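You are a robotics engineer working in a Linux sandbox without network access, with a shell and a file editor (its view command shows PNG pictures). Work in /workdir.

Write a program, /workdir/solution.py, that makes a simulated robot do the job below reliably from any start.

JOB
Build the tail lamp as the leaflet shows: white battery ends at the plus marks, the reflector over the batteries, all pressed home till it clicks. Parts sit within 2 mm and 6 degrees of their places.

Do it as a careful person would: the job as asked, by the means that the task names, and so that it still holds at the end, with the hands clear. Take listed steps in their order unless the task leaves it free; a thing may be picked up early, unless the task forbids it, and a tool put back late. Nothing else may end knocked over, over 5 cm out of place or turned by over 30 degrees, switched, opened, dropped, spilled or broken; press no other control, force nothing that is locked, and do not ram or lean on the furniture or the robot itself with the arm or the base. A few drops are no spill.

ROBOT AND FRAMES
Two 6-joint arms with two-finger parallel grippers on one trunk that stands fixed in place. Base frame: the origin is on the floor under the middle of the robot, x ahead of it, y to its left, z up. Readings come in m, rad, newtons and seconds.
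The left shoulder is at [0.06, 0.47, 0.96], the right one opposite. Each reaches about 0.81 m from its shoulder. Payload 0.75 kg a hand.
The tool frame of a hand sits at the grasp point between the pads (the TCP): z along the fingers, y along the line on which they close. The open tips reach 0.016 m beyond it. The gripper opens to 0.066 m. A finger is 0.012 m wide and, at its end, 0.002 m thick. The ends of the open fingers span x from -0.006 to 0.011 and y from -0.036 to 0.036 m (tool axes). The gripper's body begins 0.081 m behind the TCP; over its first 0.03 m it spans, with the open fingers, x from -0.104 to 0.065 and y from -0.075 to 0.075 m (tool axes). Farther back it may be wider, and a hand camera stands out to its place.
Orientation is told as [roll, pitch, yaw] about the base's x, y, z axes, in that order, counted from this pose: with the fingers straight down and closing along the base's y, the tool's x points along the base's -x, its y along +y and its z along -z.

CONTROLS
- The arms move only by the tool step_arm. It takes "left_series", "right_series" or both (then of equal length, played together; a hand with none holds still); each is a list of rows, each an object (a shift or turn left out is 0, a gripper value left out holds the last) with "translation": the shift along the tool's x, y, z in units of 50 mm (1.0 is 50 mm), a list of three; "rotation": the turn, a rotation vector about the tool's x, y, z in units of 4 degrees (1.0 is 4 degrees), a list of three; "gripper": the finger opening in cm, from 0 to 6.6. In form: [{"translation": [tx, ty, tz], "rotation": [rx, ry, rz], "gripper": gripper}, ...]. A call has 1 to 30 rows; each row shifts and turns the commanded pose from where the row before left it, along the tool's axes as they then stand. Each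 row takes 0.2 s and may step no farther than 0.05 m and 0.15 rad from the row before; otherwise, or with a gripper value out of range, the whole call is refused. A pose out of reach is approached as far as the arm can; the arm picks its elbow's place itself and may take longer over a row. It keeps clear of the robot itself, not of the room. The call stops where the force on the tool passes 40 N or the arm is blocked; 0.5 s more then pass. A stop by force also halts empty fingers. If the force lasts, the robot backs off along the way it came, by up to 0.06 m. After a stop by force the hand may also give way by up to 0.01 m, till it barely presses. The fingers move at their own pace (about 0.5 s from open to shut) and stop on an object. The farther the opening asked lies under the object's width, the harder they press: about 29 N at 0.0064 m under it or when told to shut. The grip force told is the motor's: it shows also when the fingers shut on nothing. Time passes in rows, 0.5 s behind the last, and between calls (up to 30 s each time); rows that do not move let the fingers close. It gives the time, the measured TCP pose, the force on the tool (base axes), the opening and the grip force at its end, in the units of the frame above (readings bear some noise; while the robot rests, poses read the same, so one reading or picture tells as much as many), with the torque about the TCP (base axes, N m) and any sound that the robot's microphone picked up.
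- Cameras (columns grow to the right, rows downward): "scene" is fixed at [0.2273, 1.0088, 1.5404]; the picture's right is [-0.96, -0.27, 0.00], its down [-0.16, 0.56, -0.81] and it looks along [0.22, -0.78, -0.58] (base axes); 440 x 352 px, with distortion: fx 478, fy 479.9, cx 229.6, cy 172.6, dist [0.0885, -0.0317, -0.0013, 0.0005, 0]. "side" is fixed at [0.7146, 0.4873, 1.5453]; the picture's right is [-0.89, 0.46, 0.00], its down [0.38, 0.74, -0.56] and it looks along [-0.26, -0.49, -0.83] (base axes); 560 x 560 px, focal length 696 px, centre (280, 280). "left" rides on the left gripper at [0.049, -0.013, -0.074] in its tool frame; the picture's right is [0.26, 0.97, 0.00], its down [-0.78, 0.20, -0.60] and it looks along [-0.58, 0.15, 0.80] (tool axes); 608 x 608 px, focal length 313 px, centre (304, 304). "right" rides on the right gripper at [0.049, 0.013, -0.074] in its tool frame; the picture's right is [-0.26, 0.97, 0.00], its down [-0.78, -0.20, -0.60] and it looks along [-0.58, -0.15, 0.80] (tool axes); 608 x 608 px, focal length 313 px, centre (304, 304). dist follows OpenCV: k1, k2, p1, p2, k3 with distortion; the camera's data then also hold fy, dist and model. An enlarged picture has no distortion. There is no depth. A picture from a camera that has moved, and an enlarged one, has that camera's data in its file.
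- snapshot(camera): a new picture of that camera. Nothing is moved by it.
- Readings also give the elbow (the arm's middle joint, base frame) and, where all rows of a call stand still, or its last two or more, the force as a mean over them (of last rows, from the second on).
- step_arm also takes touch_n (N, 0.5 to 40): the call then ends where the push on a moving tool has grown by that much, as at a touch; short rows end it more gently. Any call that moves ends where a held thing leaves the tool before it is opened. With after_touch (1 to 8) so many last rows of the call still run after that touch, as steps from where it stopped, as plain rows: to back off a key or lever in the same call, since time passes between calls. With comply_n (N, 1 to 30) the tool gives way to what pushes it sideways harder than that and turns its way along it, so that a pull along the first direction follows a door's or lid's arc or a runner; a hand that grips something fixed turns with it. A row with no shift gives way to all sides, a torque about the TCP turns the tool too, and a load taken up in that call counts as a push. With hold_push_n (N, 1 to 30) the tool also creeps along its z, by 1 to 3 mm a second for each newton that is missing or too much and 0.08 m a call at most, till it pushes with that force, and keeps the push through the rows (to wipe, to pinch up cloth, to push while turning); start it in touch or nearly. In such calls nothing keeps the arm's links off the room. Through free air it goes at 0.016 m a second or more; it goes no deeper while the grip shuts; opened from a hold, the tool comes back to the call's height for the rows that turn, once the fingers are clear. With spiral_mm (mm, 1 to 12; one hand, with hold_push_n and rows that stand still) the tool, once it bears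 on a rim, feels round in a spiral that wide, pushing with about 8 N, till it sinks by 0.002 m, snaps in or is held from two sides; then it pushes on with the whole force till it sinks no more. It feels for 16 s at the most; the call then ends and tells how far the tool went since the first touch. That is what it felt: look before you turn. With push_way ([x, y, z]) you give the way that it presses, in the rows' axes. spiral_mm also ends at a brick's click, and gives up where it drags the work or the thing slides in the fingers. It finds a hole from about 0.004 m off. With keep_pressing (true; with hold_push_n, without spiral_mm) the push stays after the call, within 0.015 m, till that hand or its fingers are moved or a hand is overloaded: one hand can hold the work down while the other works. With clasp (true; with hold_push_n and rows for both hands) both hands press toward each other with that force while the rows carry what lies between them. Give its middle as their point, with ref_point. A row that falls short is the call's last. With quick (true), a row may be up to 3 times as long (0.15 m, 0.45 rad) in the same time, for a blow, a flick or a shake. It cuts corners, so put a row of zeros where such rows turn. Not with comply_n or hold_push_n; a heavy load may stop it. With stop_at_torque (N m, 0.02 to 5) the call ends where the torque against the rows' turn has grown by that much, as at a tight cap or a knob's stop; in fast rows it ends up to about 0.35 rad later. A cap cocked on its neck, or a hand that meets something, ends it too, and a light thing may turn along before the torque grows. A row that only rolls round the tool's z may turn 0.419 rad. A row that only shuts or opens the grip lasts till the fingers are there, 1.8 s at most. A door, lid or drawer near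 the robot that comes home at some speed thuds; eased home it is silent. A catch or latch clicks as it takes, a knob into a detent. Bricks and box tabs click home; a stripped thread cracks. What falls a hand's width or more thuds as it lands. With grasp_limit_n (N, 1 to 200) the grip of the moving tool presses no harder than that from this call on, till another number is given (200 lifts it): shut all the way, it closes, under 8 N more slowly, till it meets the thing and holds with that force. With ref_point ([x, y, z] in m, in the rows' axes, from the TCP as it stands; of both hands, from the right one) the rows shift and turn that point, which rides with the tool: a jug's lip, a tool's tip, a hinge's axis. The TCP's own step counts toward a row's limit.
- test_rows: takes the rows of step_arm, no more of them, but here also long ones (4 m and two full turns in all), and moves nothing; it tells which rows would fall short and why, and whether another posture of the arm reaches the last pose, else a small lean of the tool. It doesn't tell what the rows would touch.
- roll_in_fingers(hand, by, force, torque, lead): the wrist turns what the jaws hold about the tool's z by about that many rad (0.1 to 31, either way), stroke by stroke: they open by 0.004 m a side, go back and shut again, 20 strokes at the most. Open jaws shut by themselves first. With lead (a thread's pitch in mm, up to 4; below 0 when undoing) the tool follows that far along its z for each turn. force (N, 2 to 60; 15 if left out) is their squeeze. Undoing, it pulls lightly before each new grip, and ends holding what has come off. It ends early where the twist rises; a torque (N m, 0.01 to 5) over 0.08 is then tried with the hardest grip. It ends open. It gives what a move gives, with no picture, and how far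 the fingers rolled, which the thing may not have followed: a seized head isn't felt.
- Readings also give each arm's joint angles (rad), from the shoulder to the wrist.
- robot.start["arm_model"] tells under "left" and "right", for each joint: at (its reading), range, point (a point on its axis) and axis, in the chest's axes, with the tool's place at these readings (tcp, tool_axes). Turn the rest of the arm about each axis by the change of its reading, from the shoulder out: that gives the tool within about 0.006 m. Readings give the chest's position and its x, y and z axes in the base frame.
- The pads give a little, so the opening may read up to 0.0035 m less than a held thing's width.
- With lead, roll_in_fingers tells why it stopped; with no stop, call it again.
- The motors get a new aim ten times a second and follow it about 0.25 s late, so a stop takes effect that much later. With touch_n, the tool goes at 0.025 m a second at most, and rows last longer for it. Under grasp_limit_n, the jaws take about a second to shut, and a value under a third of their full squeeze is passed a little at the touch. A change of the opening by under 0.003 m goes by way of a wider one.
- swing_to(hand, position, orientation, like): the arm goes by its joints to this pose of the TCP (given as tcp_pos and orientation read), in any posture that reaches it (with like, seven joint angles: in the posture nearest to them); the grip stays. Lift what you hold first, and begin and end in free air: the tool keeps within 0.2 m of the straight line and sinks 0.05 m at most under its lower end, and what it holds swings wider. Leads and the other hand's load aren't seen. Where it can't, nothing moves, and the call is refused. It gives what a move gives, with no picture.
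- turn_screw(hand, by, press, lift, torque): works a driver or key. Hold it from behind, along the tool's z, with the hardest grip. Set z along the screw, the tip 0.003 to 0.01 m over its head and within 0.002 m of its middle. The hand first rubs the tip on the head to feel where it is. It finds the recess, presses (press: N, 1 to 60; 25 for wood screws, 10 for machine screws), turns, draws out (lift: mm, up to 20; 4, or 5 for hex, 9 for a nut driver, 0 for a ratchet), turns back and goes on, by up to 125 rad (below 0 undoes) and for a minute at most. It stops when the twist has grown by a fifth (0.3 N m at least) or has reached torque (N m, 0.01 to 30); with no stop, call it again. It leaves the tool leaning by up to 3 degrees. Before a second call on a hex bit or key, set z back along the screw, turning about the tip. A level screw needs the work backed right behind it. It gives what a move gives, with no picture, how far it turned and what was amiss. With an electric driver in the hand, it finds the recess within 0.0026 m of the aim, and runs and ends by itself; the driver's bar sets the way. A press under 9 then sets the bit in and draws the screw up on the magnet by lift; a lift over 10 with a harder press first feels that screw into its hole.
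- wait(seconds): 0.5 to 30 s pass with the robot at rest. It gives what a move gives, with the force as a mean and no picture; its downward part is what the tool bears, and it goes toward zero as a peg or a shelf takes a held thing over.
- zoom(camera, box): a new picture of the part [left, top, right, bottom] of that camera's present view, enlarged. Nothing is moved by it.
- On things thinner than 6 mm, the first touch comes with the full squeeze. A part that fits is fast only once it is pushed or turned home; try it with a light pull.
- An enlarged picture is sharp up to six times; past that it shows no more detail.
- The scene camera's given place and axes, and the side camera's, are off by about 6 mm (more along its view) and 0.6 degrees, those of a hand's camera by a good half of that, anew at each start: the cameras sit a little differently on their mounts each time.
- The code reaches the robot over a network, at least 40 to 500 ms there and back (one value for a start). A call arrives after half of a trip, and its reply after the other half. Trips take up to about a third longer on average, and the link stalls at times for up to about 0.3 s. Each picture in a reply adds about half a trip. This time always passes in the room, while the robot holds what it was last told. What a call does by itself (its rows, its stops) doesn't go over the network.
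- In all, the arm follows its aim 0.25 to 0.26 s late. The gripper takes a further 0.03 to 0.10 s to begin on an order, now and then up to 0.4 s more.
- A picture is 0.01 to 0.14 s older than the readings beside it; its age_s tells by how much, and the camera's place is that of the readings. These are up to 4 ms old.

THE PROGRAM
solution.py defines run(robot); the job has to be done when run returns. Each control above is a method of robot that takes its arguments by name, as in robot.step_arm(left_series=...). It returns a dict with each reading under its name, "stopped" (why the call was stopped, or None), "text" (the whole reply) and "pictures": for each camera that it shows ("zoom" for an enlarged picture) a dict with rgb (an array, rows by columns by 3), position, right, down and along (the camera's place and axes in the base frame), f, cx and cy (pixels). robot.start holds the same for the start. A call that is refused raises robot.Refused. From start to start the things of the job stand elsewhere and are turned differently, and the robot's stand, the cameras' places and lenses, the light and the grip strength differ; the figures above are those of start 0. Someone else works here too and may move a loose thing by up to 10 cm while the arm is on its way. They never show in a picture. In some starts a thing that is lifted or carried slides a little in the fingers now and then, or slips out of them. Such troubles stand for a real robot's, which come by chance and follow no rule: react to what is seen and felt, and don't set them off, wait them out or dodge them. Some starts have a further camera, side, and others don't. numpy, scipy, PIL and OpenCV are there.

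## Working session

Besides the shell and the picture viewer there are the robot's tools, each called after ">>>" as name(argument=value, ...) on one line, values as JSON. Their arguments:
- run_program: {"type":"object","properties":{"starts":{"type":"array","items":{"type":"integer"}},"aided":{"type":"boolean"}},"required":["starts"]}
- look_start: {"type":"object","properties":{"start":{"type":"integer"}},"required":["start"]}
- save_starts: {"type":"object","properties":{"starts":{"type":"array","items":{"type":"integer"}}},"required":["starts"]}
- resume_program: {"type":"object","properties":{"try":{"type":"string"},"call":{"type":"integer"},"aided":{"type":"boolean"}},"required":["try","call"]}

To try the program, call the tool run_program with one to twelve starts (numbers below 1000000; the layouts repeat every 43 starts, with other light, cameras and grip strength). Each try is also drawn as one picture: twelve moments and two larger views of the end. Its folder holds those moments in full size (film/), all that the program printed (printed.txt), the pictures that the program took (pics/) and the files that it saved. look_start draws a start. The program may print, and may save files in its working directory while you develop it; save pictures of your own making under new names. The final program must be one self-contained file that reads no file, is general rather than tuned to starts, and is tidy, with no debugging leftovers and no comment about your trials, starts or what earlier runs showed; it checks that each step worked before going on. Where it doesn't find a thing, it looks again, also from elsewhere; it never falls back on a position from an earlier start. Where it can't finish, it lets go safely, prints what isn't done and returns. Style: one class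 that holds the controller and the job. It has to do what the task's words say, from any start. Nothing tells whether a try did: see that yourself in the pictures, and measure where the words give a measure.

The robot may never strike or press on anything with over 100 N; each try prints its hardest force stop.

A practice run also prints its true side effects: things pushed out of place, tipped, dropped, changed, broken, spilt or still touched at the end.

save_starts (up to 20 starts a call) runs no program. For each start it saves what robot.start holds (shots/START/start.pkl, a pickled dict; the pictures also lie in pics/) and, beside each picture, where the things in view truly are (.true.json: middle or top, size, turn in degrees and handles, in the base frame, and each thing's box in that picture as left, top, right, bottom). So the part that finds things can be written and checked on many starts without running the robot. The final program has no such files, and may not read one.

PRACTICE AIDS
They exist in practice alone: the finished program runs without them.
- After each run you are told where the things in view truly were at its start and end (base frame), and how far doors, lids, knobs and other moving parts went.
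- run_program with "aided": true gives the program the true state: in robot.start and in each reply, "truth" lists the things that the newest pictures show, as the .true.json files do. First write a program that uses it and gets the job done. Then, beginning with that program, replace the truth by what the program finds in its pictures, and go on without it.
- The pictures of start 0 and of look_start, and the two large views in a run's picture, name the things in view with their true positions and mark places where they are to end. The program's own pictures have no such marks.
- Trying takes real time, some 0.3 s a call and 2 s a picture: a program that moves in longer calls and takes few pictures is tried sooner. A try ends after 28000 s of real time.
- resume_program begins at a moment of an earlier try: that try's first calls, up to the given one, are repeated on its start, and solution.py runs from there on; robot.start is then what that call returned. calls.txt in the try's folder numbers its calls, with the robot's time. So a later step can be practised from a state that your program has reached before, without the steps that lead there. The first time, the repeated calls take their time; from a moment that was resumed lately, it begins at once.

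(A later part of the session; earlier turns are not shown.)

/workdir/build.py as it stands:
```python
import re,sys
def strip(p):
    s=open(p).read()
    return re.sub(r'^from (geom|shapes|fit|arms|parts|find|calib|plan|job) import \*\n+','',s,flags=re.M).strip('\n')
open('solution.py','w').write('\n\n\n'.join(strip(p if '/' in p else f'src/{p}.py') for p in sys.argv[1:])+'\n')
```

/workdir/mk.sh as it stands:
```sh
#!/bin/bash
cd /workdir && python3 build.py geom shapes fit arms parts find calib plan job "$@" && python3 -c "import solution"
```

```bash
cd /workdir && cat src/plan.py src/find.py src/parts.py
```

```text
from calib import *

# ---------------------------------------------------------------- grasps, steps and the choice among them

def grasp(x, z, yaw, lean, width, heel=0, cost=0.0, fits=True):
    """A way to hold a part: the fingertips' place in its frame (mm), their angles (degrees) and the width held."""
    low, z = z * MM, z + 4 * abs(np.sin(lean * DEG))
    cost += 0.5 * (lean / (30 if lean > 0 else 20)) ** 2 + 0.3 * (x / 30) ** 2 + 0.1 * abs(heel)
    return SimpleNamespace(tool=pinch(x, 0, z, yaw * DEG, lean * DEG, heel * DEG), point=shift(x, 0, z),
                           low=low, width=width * MM, cost=cost, fits=fits)


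def plain_grasps(z, widths, leans):
    return [grasp(0, z, yaw + end, lean, width) for yaw, width in widths for end in (0, 180) for lean in leans]


def grasps_of(name):
    leans = (-16, -8, 0, 8, 16, 24)
    ends = [(0, 1), (180, -1)]
    if name == "base":
        return ([grasp(way * x, 1.5, yaw, lean, 58) for yaw, way in ends for x in (0, 15, 30) for lean in (*leans, 32, 40)]
                + [grasp(52.75, 6, yaw, lean, 2.5, cost=0.8, fits=False) for yaw in (90, -90) for lean in (16, 24, 32, 40)])
    if name == "lens":
        return ([grasp(way * x, 11, yaw, lean, 58, fits=x < 30 and lean < 40)
                 for yaw, way in ends for x in (0, 18, 32) for lean in (*leans, 32, 40)])
    return {"battery": plain_grasps(-2, [(0, 14)], (*leans, 32)),
            "circuit board": plain_grasps(-1, [(0, 38), (90, 38)], leans),
            "mirror block": plain_grasps(3.5, [(0, 37), (90, 22)], (*leans, 32, 40)),
            "seal": plain_grasps(-1.3, [(0, 58)], leans),
            "reflector": plain_grasps(4, [(0, 44), (90, 52)], leans)}[name]


def ring(reach, push, slant):
    """For a part that goes round the lamp's wall: the height in the lamp at which fingertips are beside it, with its
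    play, and that at which they push its end (mm); the pitch (degrees) from which one end is still up on the wall."""
    pushes = [grasp(end * 76, push, yaw, lean, 16, cost=-2) for yaw in (0, 180) for end in (-1, 1) for lean in (-4, 4, 11, 18)]
    return SimpleNamespace(reach=reach, pushes=pushes, slant=slant * DEG)


def step(name, seat, entry, play, care, ring=None, clicks=True):
    """A step of the leaflet: the part's seat in the base, the height over it at which the part is guided, and its play
    (mm); what an awkward posture costs; whether the part goes round the wall; and whether it clicks."""
    return SimpleNamespace(name=name, seat=shift(*seat), entry=entry, play=play, care=care, ring=ring, clicks=clicks)


STEPS = [
    step("battery", (-22.6, 13, 13.5), 11.5, 0.6, 0.7),
    step("battery", (-22.6, -13, 13.5), 11.5, 0.6, 0.7),
    step("circuit board", (29, 0, 12), 5, 0.5, 1.0),
    step("mirror block", (35, 0, 13.6), 8.5, 0.6, 0.7, clicks=False),
    step("seal", (0, 0, 5), 6.1, 1.0, 1.2, ring((7, 1.2), 1.2, 1.6), clicks=False),
    step("lens", (0, 0, 7.3), 3.6, 1.0, 1.2, ring((22, 4), 23, 0.55)),
    step("reflector", (-26, 0, 31.3), 2.2, 0.35, 1.5),
]
GRASPS = {name: grasps_of(name) for name in KINDS}
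DEPTH_PLAY = {"base": 1.5, "battery": 1.5, "mirror block": 2, "lens": 3}  # mm that the fingertips may be too high or low
MOVE_COSTS = {"base": 1.0, "lens": 0.8, "mirror block": 0.8, "reflector": 2.0, "circuit board": 6.0, "battery": 6.0, "seal": 6.0}


def hand_points(opening):
    """Points on the outside of the fingers and of the gripper's body, in the tool frame."""
    fingers = [(x, opening / MM / 2 + out, z) for z, out, xs in ((16, 3, (0, 9)), (3, 8, (-5, 12)), (-10, 13, (-10, 14)),
                                                                 (-30, 24, (-16, 18)), (-60, 23, (-22, 22))) for x in xs]
    body = [(-24, 75, -87), (24, 75, -87), (65, 15, -81), (-104, 16, -111)]
    return np.array([(x, side * y, z) for x, y, z in fingers + body for side in (1, -1)]) * MM


def strain(arm, tools, care=0.0):
    """How awkward poses of the tool are for an arm; endless where it can't take them. Care asks for a bent elbow."""
    cost = np.full(len(tools), np.inf)
    near = np.linalg.norm(wrist_of(arm.chain, tools), axis=1) < arm.chain.lengths.sum() - 5 * MM
    offset, sag, _ = np.split(arm.errors, 3)
    q = inverse(arm.chain, tools[near]) - offset - sag * [0, -0.55, -0.3, 0, 0, 0]
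    low, high = arm.chain.limits.T
    room = np.minimum(q - low, high - q).min(1)
    straight = 12 * care * np.maximum(1.05 - q[:, 2], 0) ** 2 + 10 * np.maximum(0.75 - q[:, 2], 0) ** 2
    spare, close = np.ones(len(q)), tools[near, 0, 3] < arm.chain.trunk[0] + 0.19
    spare[close] = trunk_room(arm.chain, q[close], hand_points(WIDE_OPEN)) - (15 * MM if care else 0)
    cramped = 100 * np.maximum(0.24 - room, 0) ** 2 + 2 * np.maximum(1 - spare / (25 * MM), 0) ** 2
    able = (room > 0.22) & (q[:, 2] > 0.58) if care else (room > 0.12) & (q[:, 2] > STRAIGHT_ELBOW + 0.1)
    able &= spare > 6 * MM
    cost[near] = np.where(able, straight + cramped + 0.3 * q[:, 3] ** 2 + 0.01 * q[:, 5] ** 2, np.inf)
    return cost


def clearance(points, obstacles):
    """How far points are, across the table, from the nearest of some rectangles (pose, half sizes in mm, top)."""
    least = np.full(points.shape[:-1], np.inf)
    for T, half, _ in obstacles:
        beyond = np.abs(carry(inv(T), points)[..., :2]) - half * MM
        least = np.minimum(least, np.linalg.norm(np.maximum(beyond, 0), axis=-1) + np.minimum(beyond.max(-1), 0))
    return least


def has_room(name, places, ground, obstacles, margin):
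    """At which poses a part lies on the known ground (points) and, with a margin (mm), clear of the obstacles."""
    half, bounds = KINDS[name].half * MM, ConvexHull(ground).equations
    axes, middles = places[:, :2, :2], places[:, :2, 3]
    feet = (axes @ outline(*half * 0.7).T).transpose(0, 2, 1) + middles[:, None]
    free = (feet @ bounds[:, :2].T + bounds[:, 2] < 0).all((1, 2))
    half = half + np.array(margin) * MM
    for T, other, _ in obstacles:
        between, overlap = middles - T[:2, 3], np.abs(T[:2, :2].T @ axes)
        free &= np.any(np.c_[np.abs(between @ T[:2, :2]) - overlap @ half - other * MM,
                             np.abs(between[:, None] @ axes)[:, 0] - other * MM @ overlap - half] > 0, axis=1)
    return free


def free_places(name, ground, obstacles, height):
    """Poses at which a part can lie on the table with room for the fingers."""
    long = KINDS[name].half.max() > 30
    xs, ys = (np.arange(a, b, 15 * MM) for a, b in zip(ground.min(0), ground.max(0)))
    x, y, yaw = (a.ravel() for a in np.meshgrid(xs, ys, np.arange(0, 360, 20 if long else 45) * DEG))
    places = np.tile(pose(z=height - KINDS[name].foot * MM), (len(x), 1, 1))
    places[:, :3, :3] = Rotation.from_rotvec(np.outer(yaw, UP)).as_matrix()
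    places[:, 0, 3], places[:, 1, 3] = x, y
    return places[has_room(name, places, ground, obstacles, (9 if long else 16, 16))]


def holding_costs(arms, grasps, places, care=0.0):
    """For each arm and grasp (rows), the cost of holding a part at each place."""
    return np.array([strain(arm, places @ g.tool, care) + g.cost / 2 for arm in arms for g in grasps])


def pushing_costs(arms, pushes, places, obstacles):
    """For each arm and push (rows), the cost of pushing a ring's end with the lamp at each place."""
    high = [thing for thing in obstacles if thing[2] > places[0, 2, 3] + pushes[0].low - 3 * MM]
    tips = np.array([[(places @ g.point @ shift(y=y))[:, :3, 3] for y in (-18, 0, 18)] for g in pushes])
    free = np.tile(clearance(tips, high).min(1) > 9 * MM, (len(arms), 1))
    return np.where(free, holding_costs(arms, pushes, places), np.inf)


def crowding(held, place, obstacles):
    """A cost for open fingers or a hand that would come down on a neighbouring thing."""
    points = carry(place @ held.tool, hand_points(min(held.width + 14 * MM, WIDE_OPEN)))
    depths = [np.minimum(2 * MM - clearance(points, [thing]), thing[2] + 2 * MM - points[:, 2]).max() for thing in obstacles]
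    return 0.8 * max([0, *depths]) / MM
from parts import *

# ---------------------------------------------------------------- finding parts by their colours

def tints_of(rgb):
    """Brightness, redness and yellowness, which exposure and colour cast only shift."""
    red, green, blue = np.moveaxis(np.log(rgb.astype(np.float32) + 12), -1, 0)
    return np.dstack([0.6 * (red + green + blue) / 3, red - green, green - blue])


def stencil(part_kind, yaw):
    """A part's tints from above, less their mean, and the window in which they count."""
    half, cell, fine = part_kind.half, part_kind.cell, 4
    radius = int((np.linalg.norm(half) + 9) * MM / cell)

    def fill(canvas, polygon, value):
        points = carry(pose(yaw=yaw), np.c_[polygon, np.zeros(len(polygon))])[:, :2] * MM / cell + radius
        cv2.fillPoly(canvas, [np.rint((points + 0.5) * fine - 0.5).astype(np.int32)], value)

    size = 2 * radius + 1
    tints, window = np.zeros((size * fine, size * fine, 3), np.float32), np.zeros((size * fine, size * fine), np.float32)
    fill(window, outline(*half + 7, 6), 1)
    for polygon, tint in part_kind.paint:
        fill(tints, polygon, tuple(np.multiply(tint, [0.6, 1, 1])))
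    if part_kind is KINDS["seal"]:
        fill(window, outline(*half - 10), 0)
    tints, window = (cv2.resize(a, (size, size), interpolation=cv2.INTER_AREA) for a in (tints, window))
    tints = cv2.GaussianBlur(tints, (0, 0), 0.6).transpose(2, 0, 1)
    window /= window.sum()
    tints -= (tints * window).sum((1, 2), keepdims=True)
    return np.vstack([tints * window / np.sqrt((tints ** 2 * window).sum()), window[None]])


def clear_of(view, covers):
    """Which pixels the given solids (camera frame) leave free."""
    grid = np.stack(np.meshgrid(*[np.arange(2, n, 4) for n in view.size]), -1)
    rays = np.c_[(grid.reshape(-1, 2) - view.centre) / view.f, np.ones(grid.size // 2)]
    free = ~hidden(rays, np.zeros(3), covers, 1.5 * MM)
    return cv2.resize(free.reshape(grid.shape[:2]).astype(np.float32), tuple(view.size.tolist()))


def likely_places(view, camera, clear, part_kind, height, low, high, count):
    """The poses at which a part, lying at a height within a rectangle, looks most like the picture."""
    half, cell = part_kind.half, part_kind.cell
    rim = half.max() * MM
    xs, ys = (a - rim + cell * np.arange(fft.next_fast_len(int((b - a + 2 * rim) / cell) + 12, True))
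              for a, b in zip(low, high))
    grid = np.stack(np.meshgrid(xs, ys, [height + (min(part_kind.top, 3) if part_kind.foot else 0.5 * part_kind.top + 2) * MM]), -1)[:, :, 0]
    pixels = project(view, carry(inv(camera), grid))
    blur = max(cell * view.f / (camera[2, 3] - height) / 3.5, 0.3)
    tints = lookup(cv2.GaussianBlur(tints_of(view.rgb), (0, 0), blur), pixels).transpose(2, 0, 1)
    shown = (lookup(clear, pixels) > 0.5) & (pixels >= 0).all(2) & (pixels < view.size).all(2)
    if not shown.any():
        return []
    if part_kind is KINDS["seal"]:  # a thin bright line, whatever lies on either side of it
        ridge = cv2.morphologyEx(np.ascontiguousarray(tints[0]), cv2.MORPH_TOPHAT, np.ones((5, 5), np.uint8))
        tints = np.minimum(ridge / 0.15, 1) * np.multiply(WHITE, [0.6, 1, 1])[:, None, None]
    tints = (tints - np.median(tints[:, shown], axis=1)[:, None, None]) * shown
    layers = fft.rfft2(np.vstack([tints, [(tints ** 2).sum(0), shown]]).astype(np.float32))
    best, best_yaw = np.zeros(shown.shape), np.zeros(shown.shape)
    for yaw in np.arange(0, 180 if part_kind.turnable else 360, 5 if part_kind is KINDS["seal"] else 15) * DEG:
        pattern = stencil(part_kind, yaw)
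        spectra = fft.rfft2(pattern, shown.shape).conj()
        sums = fft.irfft2(np.vstack([layers * spectra[3], [(layers[:3] * spectra[:3]).sum(0)]]), shown.shape)
        spread = np.maximum(sums[3] - (sums[:3] ** 2).sum(0), 0)
        score = np.roll(sums[5] / np.sqrt(spread + 0.002) * (sums[4] > 0.75), pattern.shape[1] // 2, (0, 1))
        best_yaw[score > best] = yaw
        best = np.maximum(best, score)
    best *= ((grid[..., :2] >= low) & (grid[..., :2] <= high)).all(2)
    places = []
    for _ in range(count):
        row, column = np.unravel_index(best.argmax(), best.shape)
        places.append((best[row, column], pose(xs[column], ys[row], height, best_yaw[row, column])))
        best[np.hypot(grid[..., 0] - xs[column], grid[..., 1] - ys[row]) < (half.min() + 15) * MM] = 0
    return places


def shows_seal(view, T, covers):
    """Whether the rim of the base at T (camera frame) is white beside the black top of its wall."""
    rim = KINDS["seal"].form.white[:, :3] + 5 * MM * UP
    wall = np.c_[np.clip(rim[:, :2], *np.outer([-1, 1], [52.7, 23.7]) * MM), np.full(len(rim), 10.9 * MM)]
    points = carry(T, np.array([rim, wall]))
    pixels = project(view, points)
    shown = ((pixels >= 0) & (pixels < view.size)).all((0, 2))
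    shown &= ~hidden(points.reshape(-1, 3), np.zeros(3), covers, 0.3 * MM).reshape(2, -1).any(0)
    white, black = lookup(view.rgb.mean(2), pixels)[:, shown]
    return shown.sum() > 20 and np.mean(white > 1.25 * black) > 0.8


def bare_table(looks, points):
    """Which of a grid of points on the table have its plain colour in some view (view, camera, covers)."""
    bare = np.zeros(points.shape[:2], bool)
    for view, camera, covers in looks:
        pixels = project(view, carry(inv(camera), points))
        shown = (lookup(clear_of(view, covers), pixels) > 0.9) & (pixels >= 0).all(2) & (pixels < view.size).all(2)
        if shown.mean() > 0.2:
            tints = lookup(cv2.GaussianBlur(tints_of(view.rgb), (0, 0), 1.5), pixels)
            bare |= shown & (np.abs(tints - np.median(tints[shown], axis=0)) < [0.2, 0.07, 0.1]).all(2)
    return bare
from arms import *

# ---------------------------------------------------------------- the lamp's parts and the fingers

def base_shape():
    plate, wall, well = outline(58, 29, 4.8), outline(54, 25, 2), outline(51.5, 22.5)
    edges = [loop(plate, 0), loop(plate, 4.9), loop(wall, 4.9), loop(wall, 10.9), loop(well, 10.9), loop(well, 5)]
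    solids, rods = [prism(plate, 0, 4.9)] + fence((54, 25), (51.5, 22.5), 0, 10.9), []
    for y in (13, -13):
        rail = outline(16.9, 3, x=29.1, y=y)
        edges += [loop(rail, 11.9), loop(rail, 5), loop(disc(0.85, 16, y, 8), 16.9)]
        solids.append(prism(rail, 0, 11.9))
        rods.append(rod([16, y, 12], [16, y, 15], 1.6))
        blocks = [(outline(0.76, 5, x=x, y=y), 17.8) for x in (-49.85, 3.81)]
        for x in (-41, -5):
            blocks += [(outline(2.8, 0.97, x=x, y=y + side * 8.58), 13.8) for side in (1, -1)]
            edges.append(loop(outline(2.8, 7.6, x=x, y=y), 6.5))
        for block, top in blocks:
            edges += [loop(block, top), posts(block, 5, top)]
            solids.append(prism(block, 0, top))
        edges += [loop(outline(1.11, 0.62, x=-34.87, y=y - 0.67), 5),
                  loop(outline(2.1, 0.4, x=-12.05, y=y), 5), loop(outline(0.4, 2.1, x=-12.05, y=y), 5)]
        edges += [line([x + side * 2.75, y - 2.7, 5], [x + side * 0.69, y + 2.9, 5], 1)
                  for x in (-26.74, -21.15) for side in (1, -1)]
    return shape(edges, solids, rods)


def battery_shape():
    rings = [loop(disc(7, count=32), z) for z in (-25, 9, 23.7)] + [loop(disc(2.5, count=12), 25)]
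    upright = shape(rings, [prism(disc(6.95, count=16), -25, 23.7)], [rod([0, 0, -25], [0, 0, 23.7], 7)])
    return moved(upright, pose(pitch=90 * DEG))


def circuit_shape():
    plate, chip = outline(19, 19, 1.5), outline(3.5, 5, x=-12.5)
    edges = [loop(plate, 0, 1), loop(plate, 1.6, 1), loop(chip, 1.6, 1), loop(chip, 3.3, 1)]
    edges += [loop(disc(r, -13, y, count), 1.6) for y in (13, -13) for r, count in ((2, 12), (3.42, 16))]
    leds = (-11.5, 0, 11.5)
    edges += [loop(disc(2.5, 6, y, 12), 1.6) for y in leds]
    solids = [prism(plate, 0, 1.6), prism(chip, 0, 3.3)] + [prism(disc(2.3, 6, y, 8), 0, 9.5) for y in leds]
    return shape(edges, solids, [rod([6, y, 1.6], [6, y, 7.5], 2.5) for y in leds])


def mirror_shape():
    block = outline(11, 18.5)
    holes = [loop(disc(5.15, 0, y, 24), 10) for y in (-11.5, 0, 11.5)]
    return shape([loop(block, 0, 1), loop(block, 10, 1), posts(block, 0, 10)] + holes, [prism(block, 0, 10)])


def seal_shape():
    rings = [loop(ring, z) for ring in (outline(58, 29, 5), outline(54.27, 25.27, 1.8)) for z in (0, 2)]
    return shape(rings, fence((58, 29), (54.27, 25.27), 0, 2), white=loop(outline(56.2, 27.2, 3.4), 2))


def lens_shape():
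    body, rims = outline(58, 29, 4.8), (outline(28.6, 24.6, 3, x=-26), outline(26.5, 22.5, 2, x=-26))
    edges = [loop(body, 0), loop(body, 24)] + [loop(rim, z) for rim in rims for z in (24, 26)]
    return shape(edges, [prism(body, 0, 24)] + fence((28.6, 24.6), (26.5, 22.5), 24, 26, -26))


def reflector_shape():
    plate = outline(26, 22, 2)
    return shape([loop(plate, 0, 1), loop(plate, 7, 1)], [prism(plate, 0, 7)])


def fingers_shape(opening):
    """The two fingers in the tool frame, for an opening in m."""
    edges, solids = [], []
    for side in (1, -1):
        def at(x, z, out=0.0):
            return [x, side * (opening / MM / 2 + 0.1075 * (15 - z) + 0.019 * x + out), z]

        front, back, apex = at(9.38, 16.27), at(-0.48, 15.89), at(3.03, -1.28)
        edges += [line(front, back, 0.5), line(front, at(16.05, -20), 1), line(back, at(-22.5, -45), 1),
                  line(apex, at(6.48, -20), 1), line(apex, at(-12.86, -45), 1),
                  line(at(9.07, 16.27, 2.23), at(15.45, -15, 12.1), 1)]
        blade = [(9.4, 16.3, 2.2), (-0.5, 15.9, 2.2), (18, -30, 16), (-26, -55, 18), (18, -55, 18)]
        heel = [(18, -30, 16), (26, -41, 17), (26, -49, 18), (19, -56, 18), (19, -81, 18), (-20, -81, 18), (-26, -55, 18)]
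        solids += [hull([at(x, z, out) for x, z, thick in part for out in (0, thick)]) for part in (blade, heel)]
    return shape(edges, solids)


def kind(form, half, foot, top, paint, cell, likeness, sharpness, turnable=False):
    """A part's shape, half sizes and heights (mm); its patches of colour from above and the grid (mm) to seek them on;
    how well colours and edges must match a picture; and whether it fits turned end for end."""
    return SimpleNamespace(form=form, half=np.array(half, float), foot=foot, top=top, paint=paint, cell=cell * MM,
                           likeness=likeness, sharpness=sharpness, turnable=turnable)


BLACK, SILVER, WHITE, GROUND = (-0.7, -0.08, -0.1), (0.4, -0.08, -0.11), (0.45, -0.2, -0.3), (0, 0, 0)
GREEN, DARK_RED, RED, PINK = (-0.25, -0.7, 0.05), (-0.8, 0.9, -0.05), (-0.1, 1.0, -0.35), (0, 0.3, -0.2)
KINDS = {
    "base": kind(base_shape(), (58, 29), 0, 18, [(outline(58, 29, 5), BLACK)], 4, 0.55, 0.3),
    "battery": kind(battery_shape(), (25, 7), -7, 7,
                    [(outline(17, 7, x=-8), GREEN), (outline(8, 7, x=17), WHITE)], 2, 0.68, 0.28),
    "circuit board": kind(circuit_shape(), (19, 19), 0, 10,
                          [(outline(19, 19), GREEN)] + [(disc(3, 6, y), PINK) for y in (-11.5, 0, 11.5)]
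                          + [(disc(3.4, -13, y), GROUND) for y in (-13, 13)], 2, 0.5, 0.33),
    "mirror block": kind(mirror_shape(), (11, 18.5), 0, 10,
                         [(outline(11, 18.5), SILVER)] + [(disc(4.6, 0, y), BLACK) for y in (-11.5, 0, 11.5)],
                         2, 0.5, 0.4, True),
    "seal": kind(seal_shape(), (58, 29), 0, 2,
                 [(outline(58, 29, 5), WHITE), (outline(54.3, 25.3, 2), GROUND)], 2, 0.5, 0.4, True),
    "lens": kind(lens_shape(), (58, 29), 0, 26, [(outline(58, 29, 5), DARK_RED)], 4, 0.6, 0.35),
    "reflector": kind(reflector_shape(), (26, 22), 0, 7, [(outline(26, 22), RED)], 3, 0.65, 0.36, True),
}
# Parts that come on a board: their height over the table, the board's middle in their frame, and its half sizes (mm).
BOARDS = {"battery": (17, (0, 22.5), (36, 44)), "circuit board": (18, (33, 48), (62, 78)),
          "seal": (18, (0, -36), (62, 78)), "reflector": (18, (-30, 48), (62, 78))}


def corners(part_kind, margin=0.0):
    return np.array([[x, y, z] for x, y in outline(*part_kind.half + margin) for z in (part_kind.foot, part_kind.top)]) * MM


def with_part(lamp_kind, name, seat):
    """The lamp's kind once another part sits in it."""
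    part_kind, form = KINDS[name], moved(KINDS[name].form, seat)
    if name in ("battery", "mirror block"):
        form = shape([np.zeros((0, 6))], form.solids)
    paint = [(carry(seat, np.c_[polygon, np.zeros(len(polygon))] * MM)[:, :2] / MM, tint)
             for polygon, tint in part_kind.paint if name != "seal"]
    return SimpleNamespace(**{**vars(lamp_kind), "form": joined([lamp_kind.form, form]), "paint": lamp_kind.paint + paint,
                              "top": max(lamp_kind.top, seat[2, 3] / MM + part_kind.top), "likeness": 0.4})
```

```bash
cd /workdir && cp -r src src_v7 && ./mk.sh exp/log.py && wc -l solution.py
```

```text
1924 solution.py
```

>>> run_program(starts=[24,25,26,27,28,29,30,31,21,17,6,15])

```text
start 24: the program ran to its end; ended at 866 s after 370 calls; force stops 0; side effects: none; picture: runs/028_start24/film.png
truly, at the start (base frame, m): lamp base middle [0.421, 0.083, 0.749], turned -125.0 degrees; mirror block middle [0.298, 0.139, 0.745], turned 43.0 degrees; white seal middle [0.458, 0.248, 0.759], turned -87.0 degrees; green battery middle [0.322, -0.06, 0.757], turned -101.0 degrees; green battery middle [0.366, -0.068, 0.757], turned 79.0 degrees; circuit board middle [0.373, 0.278, 0.763], turned -87.0 degrees; red lens middle [0.542, 0.001, 0.753], turned -86.0 degrees; red reflector middle [0.376, 0.214, 0.761], turned -87.0 degrees; ribbed board middle [0.344, -0.064, 0.748], turned -101.0 degrees; ribbed board middle [0.422, 0.246, 0.749], turned -87.0 degrees; dome nut middle [0.576, 0.433, 0.756], turned -90.0 degrees; dome nut middle [0.576, 0.497, 0.756], turned -90.0 degrees; pedal end plate middle [0.626, 0.465, 0.759], turned -90.0 degrees; leaflet middle [0.764, 0.154, 0.873], turned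 -107.0 degrees; amber reflector middle [0.68, 0.433, 0.78], turned 0.0 degrees
truly, at the end (base frame, m): lamp base middle [0.409, 0.08, 0.749], turned -127.0 degrees; mirror block middle [0.388, 0.052, 0.759], turned 53.0 degrees; white seal middle [0.409, 0.081, 0.746], turned -127.0 degrees; green battery middle [0.413, 0.107, 0.754], turned -128.0 degrees; green battery middle [0.434, 0.091, 0.754], turned -127.0 degrees; circuit board middle [0.392, 0.057, 0.757], turned -127.0 degrees; red lens middle [0.409, 0.08, 0.761], turned -127.0 degrees; red reflector middle [0.425, 0.101, 0.775], turned -127.0 degrees; ribbed board middle [0.422, 0.246, 0.749], turned -87.0 degrees; dome nut middle [0.576, 0.433, 0.756], turned -90.0 degrees; dome nut middle [0.576, 0.497, 0.756], turned -90.0 degrees; ribbed board middle [0.345, -0.064, 0.748], turned -101.0 degrees; dust cap middle [0.548, 0.62, 0.75], turned -90.0 degrees; pedal end plate middle [0.626, 0.465, 0.759], turned -90.0 degrees
The lamp is built.
 troubles 2

start 25: the program ran to its end; ended at 1145 s after 450 calls; force stops 0; side effects: none; picture: runs/028_start25/film.png
truly, at the start (base frame, m): lamp base middle [0.369, 0.063, 0.749], turned 2.0 degrees; mirror block middle [0.424, -0.059, 0.745], turned -12.0 degrees; white seal middle [0.432, 0.27, 0.759], turned -79.0 degrees; green battery middle [0.309, -0.073, 0.757], turned -76.0 degrees; green battery middle [0.353, -0.062, 0.757], turned 104.0 degrees; circuit board middle [0.344, 0.288, 0.763], turned -79.0 degrees; red lens middle [0.528, -0.049, 0.753], turned 114.0 degrees; red reflector middle [0.355, 0.225, 0.761], turned -79.0 degrees; ribbed board middle [0.397, 0.263, 0.749], turned -79.0 degrees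; ribbed board middle [0.331, -0.068, 0.748], turned -76.0 degrees; dome nut middle [0.526, 0.433, 0.756], turned -90.0 degrees; leaflet middle [0.734, 0.108, 0.873], turned -87.0 degrees; amber reflector middle [0.63, 0.433, 0.78], turned 0.0 degrees; pedal end plate middle [0.576, 0.465, 0.759], turned -90.0 degrees; dome nut middle [0.526, 0.497, 0.756], turned -90.0 degrees; peg board middle [0.608, 0.465, 0.752], turned -90.0 degrees
truly, at the end (base frame, m): lamp base middle [0.397, 0.051, 0.749], turned -2.0 degrees; white seal middle [0.397, 0.051, 0.746], turned -2.0 degrees; green battery middle [0.374, 0.064, 0.755], turned -1.0 degrees; green battery middle [0.373, 0.039, 0.754], turned -1.0 degrees; circuit board middle [0.426, 0.05, 0.757], turned -2.0 degrees; red lens middle [0.397, 0.051, 0.761], turned -2.0 degrees; red reflector middle [0.371, 0.052, 0.775], turned 178.0 degrees; ribbed board middle [0.397, 0.263, 0.749], turned -79.0 degrees; dome nut middle [0.53, 0.433, 0.756], turned -89.0 degrees; dome nut middle [0.529, 0.496, 0.756], turned -89.0 degrees; pedal end plate middle [0.579, 0.465, 0.759], turned -89.0 degrees; dust cap middle [0.498, 0.62, 0.75], turned -90.0 degrees; ribbed board middle [0.332, -0.067, 0.748], turned -76.0 degrees; amber reflector middle [0.634, 0.434, 0.78], turned 1.0 degrees; peg board middle [0.611, 0.466, 0.752], turned -89.0 degrees; amber reflector middle [0.633, 0.498, 0.78], turned 1.0 degrees
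The lamp is built.
 troubles 2

start 26: the program ran to its end; ended at 1161 s after 479 calls; force stops 6, the hardest at 47 N; side effects: none; picture: runs/028_start26/film.png
truly, at the start (base frame, m): lamp base middle [0.565, 0.141, 0.749], turned 65.0 degrees; mirror block middle [0.47, 0.082, 0.745], turned 64.0 degrees; white seal middle [0.436, 0.202, 0.759], turned -85.0 degrees; green battery middle [0.324, -0.045, 0.757], turned -61.0 degrees; green battery middle [0.363, -0.022, 0.757], turned 119.0 degrees; circuit board middle [0.349, 0.229, 0.763], turned -85.0 degrees; red lens middle [0.49, -0.088, 0.753], turned -180.0 degrees; red reflector middle [0.354, 0.165, 0.761], turned -85.0 degrees; ribbed board middle [0.344, -0.033, 0.748], turned -61.0 degrees; ribbed board middle [0.4, 0.199, 0.749], turned -85.0 degrees; dome nut middle [0.576, 0.433, 0.756], turned -90.0 degrees
truly, at the end (base frame, m): lamp base middle [0.424, 0.059, 0.749], turned -140.0 degrees; mirror block middle [0.397, 0.036, 0.759], turned -140.0 degrees; white seal middle [0.386, 0.171, 0.755], turned -75.0 degrees; green battery middle [0.434, 0.084, 0.754], turned -139.0 degrees; green battery middle [0.451, 0.064, 0.754], turned -141.0 degrees; circuit board middle [0.402, 0.04, 0.757], turned -140.0 degrees; red lens middle [0.49, -0.088, 0.753], turned -180.0 degrees; red reflector middle [0.362, 0.148, 0.759], turned -97.0 degrees; ribbed board middle [0.38, 0.175, 0.749], turned -85.0 degrees; dome nut middle [0.576, 0.433, 0.756], turned -90.0 degrees; dome nut middle [0.576, 0.497, 0.756], turned -90.0 degrees; ribbed board middle [0.344, -0.033, 0.748], turned -61.0 degrees; dust cap middle [0.548, 0.62, 0.75], turned -90.0 degrees;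 pedal end plate middle [0.626, 0.465, 0.759], turned -90.0 degrees
Giving up: the seal could not be fitted.
Not done: seal, lens, reflector.
 troubles 10

start 27: the program ran to its end; ended at 720 s after 328 calls; force stops 0; side effects: none; picture: runs/028_start27/film.png
truly, at the start (base frame, m): lamp base middle [0.44, -0.002, 0.749], turned 11.0 degrees; mirror block middle [0.532, -0.18, 0.745], turned 109.0 degrees; white seal middle [0.439, 0.163, 0.759], turned -75.0 degrees; green battery middle [0.379, -0.1, 0.757], turned -127.0 degrees; green battery middle [0.415, -0.128, 0.757], turned 53.0 degrees; circuit board middle [0.349, 0.175, 0.763], turned -75.0 degrees; red lens middle [0.561, 0.098, 0.753], turned -85.0 degrees; red reflector middle [0.365, 0.113, 0.761], turned -75.0 degrees; ribbed board middle [0.404, 0.154, 0.749], turned -75.0 degrees; ribbed board middle [0.397, -0.114, 0.748], turned -127.0 degrees; dome nut middle [0.576, 0.333, 0.756], turned -90.0 degrees
truly, at the end (base frame, m): lamp base middle [0.361, -0.004, 0.749], turned -1.0 degrees; mirror block middle [0.396, -0.004, 0.759], turned 178.0 degrees; white seal middle [0.362, -0.004, 0.746], turned -1.0 degrees; green battery middle [0.338, -0.017, 0.754], turned -2.0 degrees; green battery middle [0.338, 0.01, 0.755], turned 0.0 degrees; circuit board middle [0.39, -0.004, 0.757], turned -1.0 degrees; red lens middle [0.361, -0.004, 0.761], turned -1.0 degrees; red reflector middle [0.335, -0.003, 0.775], turned -1.0 degrees; ribbed board middle [0.404, 0.154, 0.749], turned -75.0 degrees; dome nut middle [0.576, 0.397, 0.756], turned -90.0 degrees; dust cap middle [0.548, 0.52, 0.75], turned -90.0 degrees; dome nut middle [0.576, 0.333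, 0.756], turned -90.0 degrees; ribbed board middle [0.4, -0.116, 0.748], turned -127.0 degrees; pedal end plate middle [0.626, 0.365, 0.759], turned -90.0 degrees
The lamp is built.
 troubles 0

start 28: the program ran to its end; ended at 1044 s after 386 calls; force stops 0; side effects: none; picture: runs/028_start28/film.png
truly, at the start (base frame, m): lamp base middle [0.466, 0.012, 0.749], turned -95.0 degrees; mirror block middle [0.436, 0.339, 0.745], turned 83.0 degrees; white seal middle [0.481, 0.183, 0.759], turned -82.0 degrees; green battery middle [0.301, -0.048, 0.757], turned -64.0 degrees; green battery middle [0.342, -0.028, 0.757], turned 116.0 degrees; circuit board middle [0.393, 0.204, 0.763], turned -82.0 degrees; red lens middle [0.473, -0.133, 0.753], turned 77.0 degrees; red reflector middle [0.402, 0.141, 0.761], turned -82.0 degrees; ribbed board middle [0.446, 0.178, 0.749], turned -82.0 degrees; ribbed board middle [0.322, -0.038, 0.748], turned -64.0 degrees; dome nut middle [0.526, 0.383, 0.756], turned -90.0 degrees; dome nut middle [0.526, 0.447, 0.756], turned -90.0 degrees; pedal end plate middle [0.576, 0.415, 0.759], turned -90.0 degrees; amber reflector middle [0.63, 0.383, 0.78], turned 0.0 degrees; leaflet middle [0.665, 0.044, 0.873], turned -96.0 degrees; peg board middle [0.608, 0.415, 0.752], turned -90.0 degrees
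truly, at the end (base frame, m): lamp base middle [0.291, 0.085, 0.749], turned -102.0 degrees; mirror block middle [0.285, 0.052, 0.759], turned 78.0 degrees; white seal middle [0.292, 0.085, 0.746], turned -102.0 degrees; green battery middle [0.284, 0.111, 0.754], turned -102.0 degrees; green battery middle [0.309, 0.105, 0.755], turned -102.0 degrees; circuit board middle [0.285, 0.057, 0.757], turned -102.0 degrees; red lens middle [0.291, 0.085, 0.761], turned -102.0 degrees; red reflector middle [0.297, 0.111, 0.775], turned -101.0 degrees; dome nut middle [0.526, 0.383, 0.756], turned -90.0 degrees; dome nut middle [0.526, 0.447, 0.756], turned -90.0 degrees; ribbed board middle [0.445, 0.178, 0.749], turned -82.0 degrees; pedal end plate middle [0.576, 0.415, 0.759], turned -90.0 degrees; peg board middle [0.608, 0.415, 0.752], turned -90.0 degrees; amber reflector middle [0.63, 0.383, 0.78], turned 0.0 degrees; ribbed board middle [0.321, -0.038, 0.748], turned -64.0 degrees
The lamp is built.
 troubles 2

start 29: the program ran to its end; ended at 793 s after 330 calls; force stops 0; side effects: none; picture: runs/028_start29/film.png
truly, at the start (base frame, m): lamp base middle [0.577, 0.016, 0.749], turned -72.0 degrees; mirror block middle [0.569, -0.171, 0.745], turned -66.0 degrees; white seal middle [0.467, 0.175, 0.759], turned -102.0 degrees; green battery middle [0.347, -0.151, 0.757], turned -94.0 degrees; green battery middle [0.392, -0.154, 0.757], turned 86.0 degrees; circuit board middle [0.391, 0.225, 0.763], turned -102.0 degrees; red lens middle [0.366, -0.037, 0.753], turned 27.0 degrees; red reflector middle [0.378, 0.162, 0.761], turned -102.0 degrees; ribbed board middle [0.369, -0.153, 0.748], turned -94.0 degrees; ribbed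 board middle [0.432, 0.182, 0.749], turned -102.0 degrees; dome nut middle [0.576, 0.333, 0.756], turned -90.0 degrees; dome nut middle [0.576, 0.397, 0.756], turned -90.0 degrees
truly, at the end (base frame, m): lamp base middle [0.378, 0.045, 0.749], turned 19.0 degrees; white seal middle [0.378, 0.045, 0.746], turned 19.0 degrees; green battery middle [0.352, 0.05, 0.755], turned 19.0 degrees; green battery middle [0.361, 0.025, 0.754], turned 18.0 degrees; circuit board middle [0.405, 0.055, 0.757], turned 19.0 degrees; red lens middle [0.378, 0.045, 0.761], turned 19.0 degrees; red reflector middle [0.353, 0.037, 0.775], turned -161.0 degrees; ribbed board middle [0.368, -0.153, 0.748], turned -95.0 degrees; ribbed board middle [0.431, 0.182, 0.749], turned -102.0 degrees; dome nut middle [0.576, 0.397, 0.756], turned -90.0 degrees; dust cap middle [0.548, 0.52, 0.75], turned -90.0 degrees; dome nut middle [0.576, 0.333, 0.756], turned -90.0 degrees; pedal end plate middle [0.626, 0.365, 0.759], turned -90.0 degrees
The lamp is built.
 troubles 0

start 30: the program ran to its end; ended at 821 s after 327 calls; force stops 0; side effects: none; picture: runs/028_start30/film.png
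truly, at the start (base frame, m): lamp base middle [0.445, 0.015, 0.749], turned 176.0 degrees; mirror block middle [0.328, 0.04, 0.745], turned 38.0 degrees; white seal middle [0.518, 0.173, 0.759], turned -109.0 degrees; green battery middle [0.405, -0.106, 0.757], turned -117.0 degrees; green battery middle [0.446, -0.126, 0.757], turned 63.0 degrees; circuit board middle [0.45, 0.233, 0.763], turned -109.0 degrees; red lens middle [0.312, -0.095, 0.753], turned 90.0 degrees; red reflector middle [0.429, 0.172, 0.761], turned -109.0 degrees; ribbed board middle [0.426, -0.116, 0.748], turned -117.0 degrees; ribbed board middle [0.484, 0.185, 0.749], turned -109.0 degrees; dome nut middle [0.526, 0.383, 0.756], turned -90.0 degrees; amber reflector middle [0.63, 0.383, 0.78], turned 0.0 degrees; pedal end plate middle [0.576, 0.415, 0.759], turned -90.0 degrees; dome nut middle [0.526, 0.447, 0.756], turned -90.0 degrees; leaflet middle [0.736, 0.069, 0.873], turned -81.0 degrees; peg board middle [0.608, 0.415, 0.752], turned -90.0 degrees
truly, at the end (base frame, m): lamp base middle [0.407, 0.005, 0.749], turned 81.0 degrees; mirror block middle [0.413, 0.039, 0.759], turned 81.0 degrees; white seal middle [0.407, 0.005, 0.746], turned -99.0 degrees; green battery middle [0.39, -0.016, 0.755], turned 80.0 degrees; green battery middle [0.416, -0.02, 0.754], turned 80.0 degrees; circuit board middle [0.412, 0.033, 0.757], turned 80.0 degrees; red lens middle [0.407, 0.005, 0.761], turned 81.0 degrees; red reflector middle [0.403, -0.021, 0.775], turned -99.0 degrees; dome nut middle [0.526, 0.383, 0.756], turned -90.0 degrees; dome nut middle [0.526, 0.447, 0.756], turned -90.0 degrees; dust cap middle [0.498, 0.57, 0.75], turned -90.0 degrees; ribbed board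 middle [0.484, 0.185, 0.749], turned -109.0 degrees; pedal end plate middle [0.576, 0.415, 0.759], turned -90.0 degrees; ribbed board middle [0.429, -0.118, 0.748], turned -117.0 degrees; peg board middle [0.608, 0.415, 0.752], turned -90.0 degrees; amber reflector middle [0.63, 0.383, 0.78], turned 0.0 degrees
The lamp is built.
 troubles 1

start 31: the program ran to its end; ended at 1843 s after 514 calls; force stops 0; side effects: none; picture: runs/028_start31/film.png
truly, at the start (base frame, m): lamp base middle [0.44, 0.07, 0.749], turned 18.0 degrees; mirror block middle [0.303, 0.236, 0.745], turned 93.0 degrees; white seal middle [0.509, 0.291, 0.759], turned -57.0 degrees; green battery middle [0.323, -0.041, 0.757], turned -111.0 degrees; green battery middle [0.366, -0.057, 0.757], turned 69.0 degrees; circuit board middle [0.42, 0.273, 0.763], turned -57.0 degrees; red lens middle [0.543, -0.07, 0.753], turned -132.0 degrees; red reflector middle [0.455, 0.22, 0.761], turned -57.0 degrees; ribbed board middle [0.479, 0.271, 0.749], turned -57.0 degrees; ribbed board middle [0.344, -0.049, 0.748], turned -111.0 degrees; dome nut middle [0.576, 0.433, 0.756], turned -90.0 degrees; dome nut middle [0.576, 0.497, 0.756], turned -90.0 degrees; pedal end plate middle [0.626, 0.465, 0.759], turned -90.0 degrees; amber reflector middle [0.68, 0.433, 0.78], turned 0.0 degrees; peg board middle [0.658, 0.465, 0.752], turned -90.0 degrees; leaflet middle [0.778, 0.096, 0.873], turned -98.0 degrees
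truly, at the end (base frame, m): lamp base middle [0.372, -0.029, 0.763], turned 71.0 degrees; mirror block middle [0.303, 0.236, 0.745], turned 93.0 degrees; white seal middle [0.509, 0.291, 0.759], turned -57.0 degrees; green battery middle [0.323, -0.042, 0.757], turned -111.0 degrees; green battery middle [0.353, -0.045, 0.773], turned 70.0 degrees; circuit board middle [0.42, 0.273, 0.763], turned -57.0 degrees; red lens middle [0.543, -0.07, 0.753], turned -132.0 degrees; red reflector middle [0.455, 0.22, 0.761], turned -57.0 degrees; ribbed board middle [0.479, 0.271, 0.749], turned -57.0 degrees; dome nut middle [0.576, 0.433, 0.756], turned -90.0 degrees; dome nut middle [0.576, 0.497, 0.756], turned -90.0 degrees; ribbed board middle [0.344, -0.05, 0.748], turned -112.0 degrees; dust cap middle [0.548, 0.62, 0.75], turned -90.0 degrees; pedal end plate middle [0.626, 0.465, 0.759], turned -90.0 degrees
Giving up: the battery could not be fitted.
Not done: battery, circuit board, mirror block, seal, lens, reflector.
 troubles 11

start 21: the program ran to its end; ended at 949 s after 398 calls; force stops 0; side effects: none; picture: runs/028_start21/film.png
truly, at the start (base frame, m): lamp base middle [0.533, -0.105, 0.749], turned -176.0 degrees; mirror block middle [0.419, -0.01, 0.745], turned -94.0 degrees; white seal middle [0.528, 0.125, 0.759], turned -115.0 degrees; green battery middle [0.428, -0.222, 0.757], turned -71.0 degrees; green battery middle [0.471, -0.207, 0.757], turned 109.0 degrees; circuit board middle [0.465, 0.191, 0.763], turned -115.0 degrees; red lens middle [0.608, -0.227, 0.753], turned -72.0 degrees; red reflector middle [0.439, 0.133, 0.761], turned -115.0 degrees; ribbed board middle [0.45, -0.215, 0.748],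 turned -71.0 degrees; ribbed board middle [0.495, 0.14, 0.749], turned -115.0 degrees; dome nut middle [0.576, 0.283, 0.756], turned -90.0 degrees; dome nut middle [0.576, 0.347, 0.756], turned -90.0 degrees; pedal end plate middle [0.626, 0.315, 0.759], turned -90.0 degrees
truly, at the end (base frame, m): lamp base middle [0.453, 0.025, 0.749], turned 137.0 degrees; mirror block middle [0.428, 0.049, 0.759], turned -43.0 degrees; white seal middle [0.453, 0.025, 0.746], turned -43.0 degrees; circuit board middle [0.432, 0.045, 0.757], turned 137.0 degrees; red lens middle [0.453, 0.025, 0.761], turned 137.0 degrees; red reflector middle [0.472, 0.007, 0.775], turned 137.0 degrees; ribbed board middle [0.448, -0.215, 0.748], turned -71.0 degrees; dust cap middle [0.548, 0.47, 0.75], turned -90.0 degrees; dome nut middle [0.576, 0.347, 0.756], turned -90.0 degrees; dome nut middle [0.576, 0.283, 0.756], turned -90.0 degrees; ribbed board middle [0.495, 0.14, 0.749], turned -115.0 degrees; pedal end plate middle [0.626, 0.315, 0.759], turned -90.0 degrees
The lamp is built.
 troubles 0

start 17: the program ran to its end; ended at 881 s after 396 calls; force stops 0; side effects: none; picture: runs/028_start17/film.png
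truly, at the start (base frame, m): lamp base middle [0.487, 0.059, 0.749], turned -116.0 degrees; mirror block middle [0.276, 0.029, 0.745], turned 38.0 degrees; white seal middle [0.363, 0.185, 0.759], turned -93.0 degrees; green battery middle [0.297, -0.095, 0.757], turned -71.0 degrees; green battery middle [0.34, -0.08, 0.757], turned 109.0 degrees; circuit board middle [0.281, 0.223, 0.763], turned -93.0 degrees; red lens middle [0.5, -0.122, 0.753], turned -67.0 degrees; red reflector middle [0.278, 0.159, 0.761], turned -93.0 degrees; ribbed board middle [0.327, 0.187, 0.749], turned -93.0 degrees; ribbed board middle [0.319, -0.088, 0.748], turned -71.0 degrees; dome nut middle [0.526, 0.383, 0.756], turned -90.0 degrees; dome nut middle [0.526, 0.447, 0.756], turned -90.0 degrees; pedal end plate middle [0.576, 0.415, 0.759], turned -90.0 degrees; amber reflector middle [0.63, 0.383, 0.78], turned 0.0 degrees; peg board middle [0.608, 0.415, 0.752], turned -90.0 degrees; amber reflector middle [0.63, 0.447, 0.78], turned 0.0 degrees
truly, at the end (base frame, m): lamp base middle [0.297, 0.042, 0.749], turned -82.0 degrees; mirror block middle [0.301, 0.007, 0.759], turned 100.0 degrees; white seal middle [0.296, 0.042, 0.746], turned -82.0 degrees; green battery middle [0.28, 0.063, 0.754], turned -82.0 degrees; green battery middle [0.306, 0.067, 0.755], turned -83.0 degrees; circuit board middle [0.301, 0.013, 0.757], turned -82.0 degrees; red lens middle [0.297, 0.042, 0.761], turned -82.0 degrees; red reflector middle [0.293, 0.068, 0.775], turned -82.0 degrees; ribbed board middle [0.327, 0.187, 0.749], turned -93.0 degrees; dome nut middle [0.526, 0.383, 0.756], turned -90.0 degrees; dome nut middle [0.526, 0.447, 0.756], turned -90.0 degrees; dust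 cap middle [0.498, 0.57, 0.75], turned -90.0 degrees; pedal end plate middle [0.576, 0.415, 0.759], turned -90.0 degrees; ribbed board middle [0.318, -0.088, 0.748], turned -71.0 degrees; peg board middle [0.608, 0.415, 0.752], turned -90.0 degrees; amber reflector middle [0.63, 0.383, 0.78], turned 0.0 degrees
The lamp is built.
 troubles 2

start 6: the program ran to its end; ended at 946 s after 415 calls; force stops 0; side effects: none; picture: runs/028_start6/film.png
truly, at the start (base frame, m): lamp base middle [0.596, 0.017, 0.749], turned 139.0 degrees; mirror block middle [0.406, 0.2, 0.745], turned 171.0 degrees; white seal middle [0.575, 0.261, 0.759], turned -57.0 degrees; green battery middle [0.379, -0.093, 0.757], turned -111.0 degrees; green battery middle [0.421, -0.109, 0.757], turned 69.0 degrees; circuit board middle [0.486, 0.244, 0.763], turned -57.0 degrees; red lens middle [0.548, -0.129, 0.753], turned -95.0 degrees; red reflector middle [0.521, 0.19, 0.761], turned -57.0 degrees; ribbed board middle [0.4, -0.101, 0.748], turned -111.0 degrees; ribbed board middle [0.545, 0.241, 0.749], turned -57.0 degrees
truly, at the end (base frame, m): lamp base middle [0.377, 0.046, 0.749], turned -102.0 degrees; mirror block middle [0.37, 0.011, 0.759], turned 78.0 degrees; white seal middle [0.376, 0.046, 0.746], turned -102.0 degrees; green battery middle [0.369, 0.071, 0.754], turned -102.0 degrees; green battery middle [0.394, 0.066, 0.755], turned -101.0 degrees; circuit board middle [0.371, 0.018, 0.757], turned -102.0 degrees; red lens middle [0.377, 0.046, 0.761], turned -102.0 degrees; red reflector middle [0.382, 0.071, 0.775], turned -102.0 degrees; ribbed board middle [0.545, 0.241, 0.749], turned -57.0 degrees; ribbed board middle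 [0.4, -0.1, 0.748], turned -111.0 degrees; dome nut middle [0.626, 0.383, 0.756], turned -90.0 degrees; dome nut middle [0.626, 0.447, 0.756], turned -90.0 degrees; dust cap middle [0.598, 0.57, 0.75], turned -90.0 degrees
The lamp is built.
 troubles 4

start 15: the program ran to its end; ended at 693 s after 305 calls; force stops 0; side effects: none; picture: runs/028_start15/film.png
truly, at the start (base frame, m): lamp base middle [0.293, -0.008, 0.749], turned -94.0 degrees; mirror block middle [0.203, 0.148, 0.745], turned -122.0 degrees; white seal middle [0.429, 0.146, 0.759], turned -88.0 degrees; green battery middle [0.291, -0.128, 0.757], turned -109.0 degrees; green battery middle [0.334, -0.143, 0.757], turned 71.0 degrees; circuit board middle [0.344, 0.177, 0.763], turned -88.0 degrees; red lens middle [0.457, -0.048, 0.753], turned -122.0 degrees; red reflector middle [0.346, 0.113, 0.761], turned -88.0 degrees; ribbed board middle [0.393, 0.145, 0.749], turned -88.0 degrees; ribbed board middle [0.313, -0.136, 0.748], turned -109.0 degrees; dome nut middle [0.476, 0.333, 0.756], turned -90.0 degrees; amber reflector middle [0.58, 0.333, 0.78], turned 0.0 degrees; pedal end plate middle [0.526, 0.365, 0.759], turned -90.0 degrees; dome nut middle [0.476, 0.397, 0.756], turned -90.0 degrees; leaflet middle [0.686, 0.06, 0.873], turned -100.0 degrees; peg board middle [0.558, 0.365, 0.752], turned -90.0 degrees
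truly, at the end (base frame, m): lamp base middle [0.288, -0.008, 0.749], turned -99.0 degrees; mirror block middle [0.283, -0.043, 0.759], turned 81.0 degrees; white seal middle [0.287, -0.008, 0.746], turned -99.0 degrees; green battery middle [0.278, 0.016, 0.755], turned -100.0 degrees; green battery middle [0.304, 0.012, 0.754], turned -97.0 degrees; circuit board middle [0.283, -0.037, 0.757], turned -98.0 degrees; red lens middle [0.288, -0.008, 0.761], turned -98.0 degrees; red reflector middle [0.292, 0.017, 0.775], turned -98.0 degrees; dome nut middle [0.476, 0.397, 0.756], turned -90.0 degrees; dust cap middle [0.448, 0.52, 0.75], turned -90.0 degrees; dome nut middle [0.476, 0.333, 0.756], turned -90.0 degrees; ribbed board middle [0.316, -0.137, 0.748], turned -110.0 degrees; pedal end plate middle [0.526, 0.365, 0.759], turned -90.0 degrees; ribbed board middle [0.393, 0.145, 0.749], turned -88.0 degrees; amber reflector middle [0.58, 0.397, 0.78], turned 0.0 degrees; peg board middle [0.558, 0.365, 0.752], turned -90.0 degrees
The lamp is built.
 troubles 0
```

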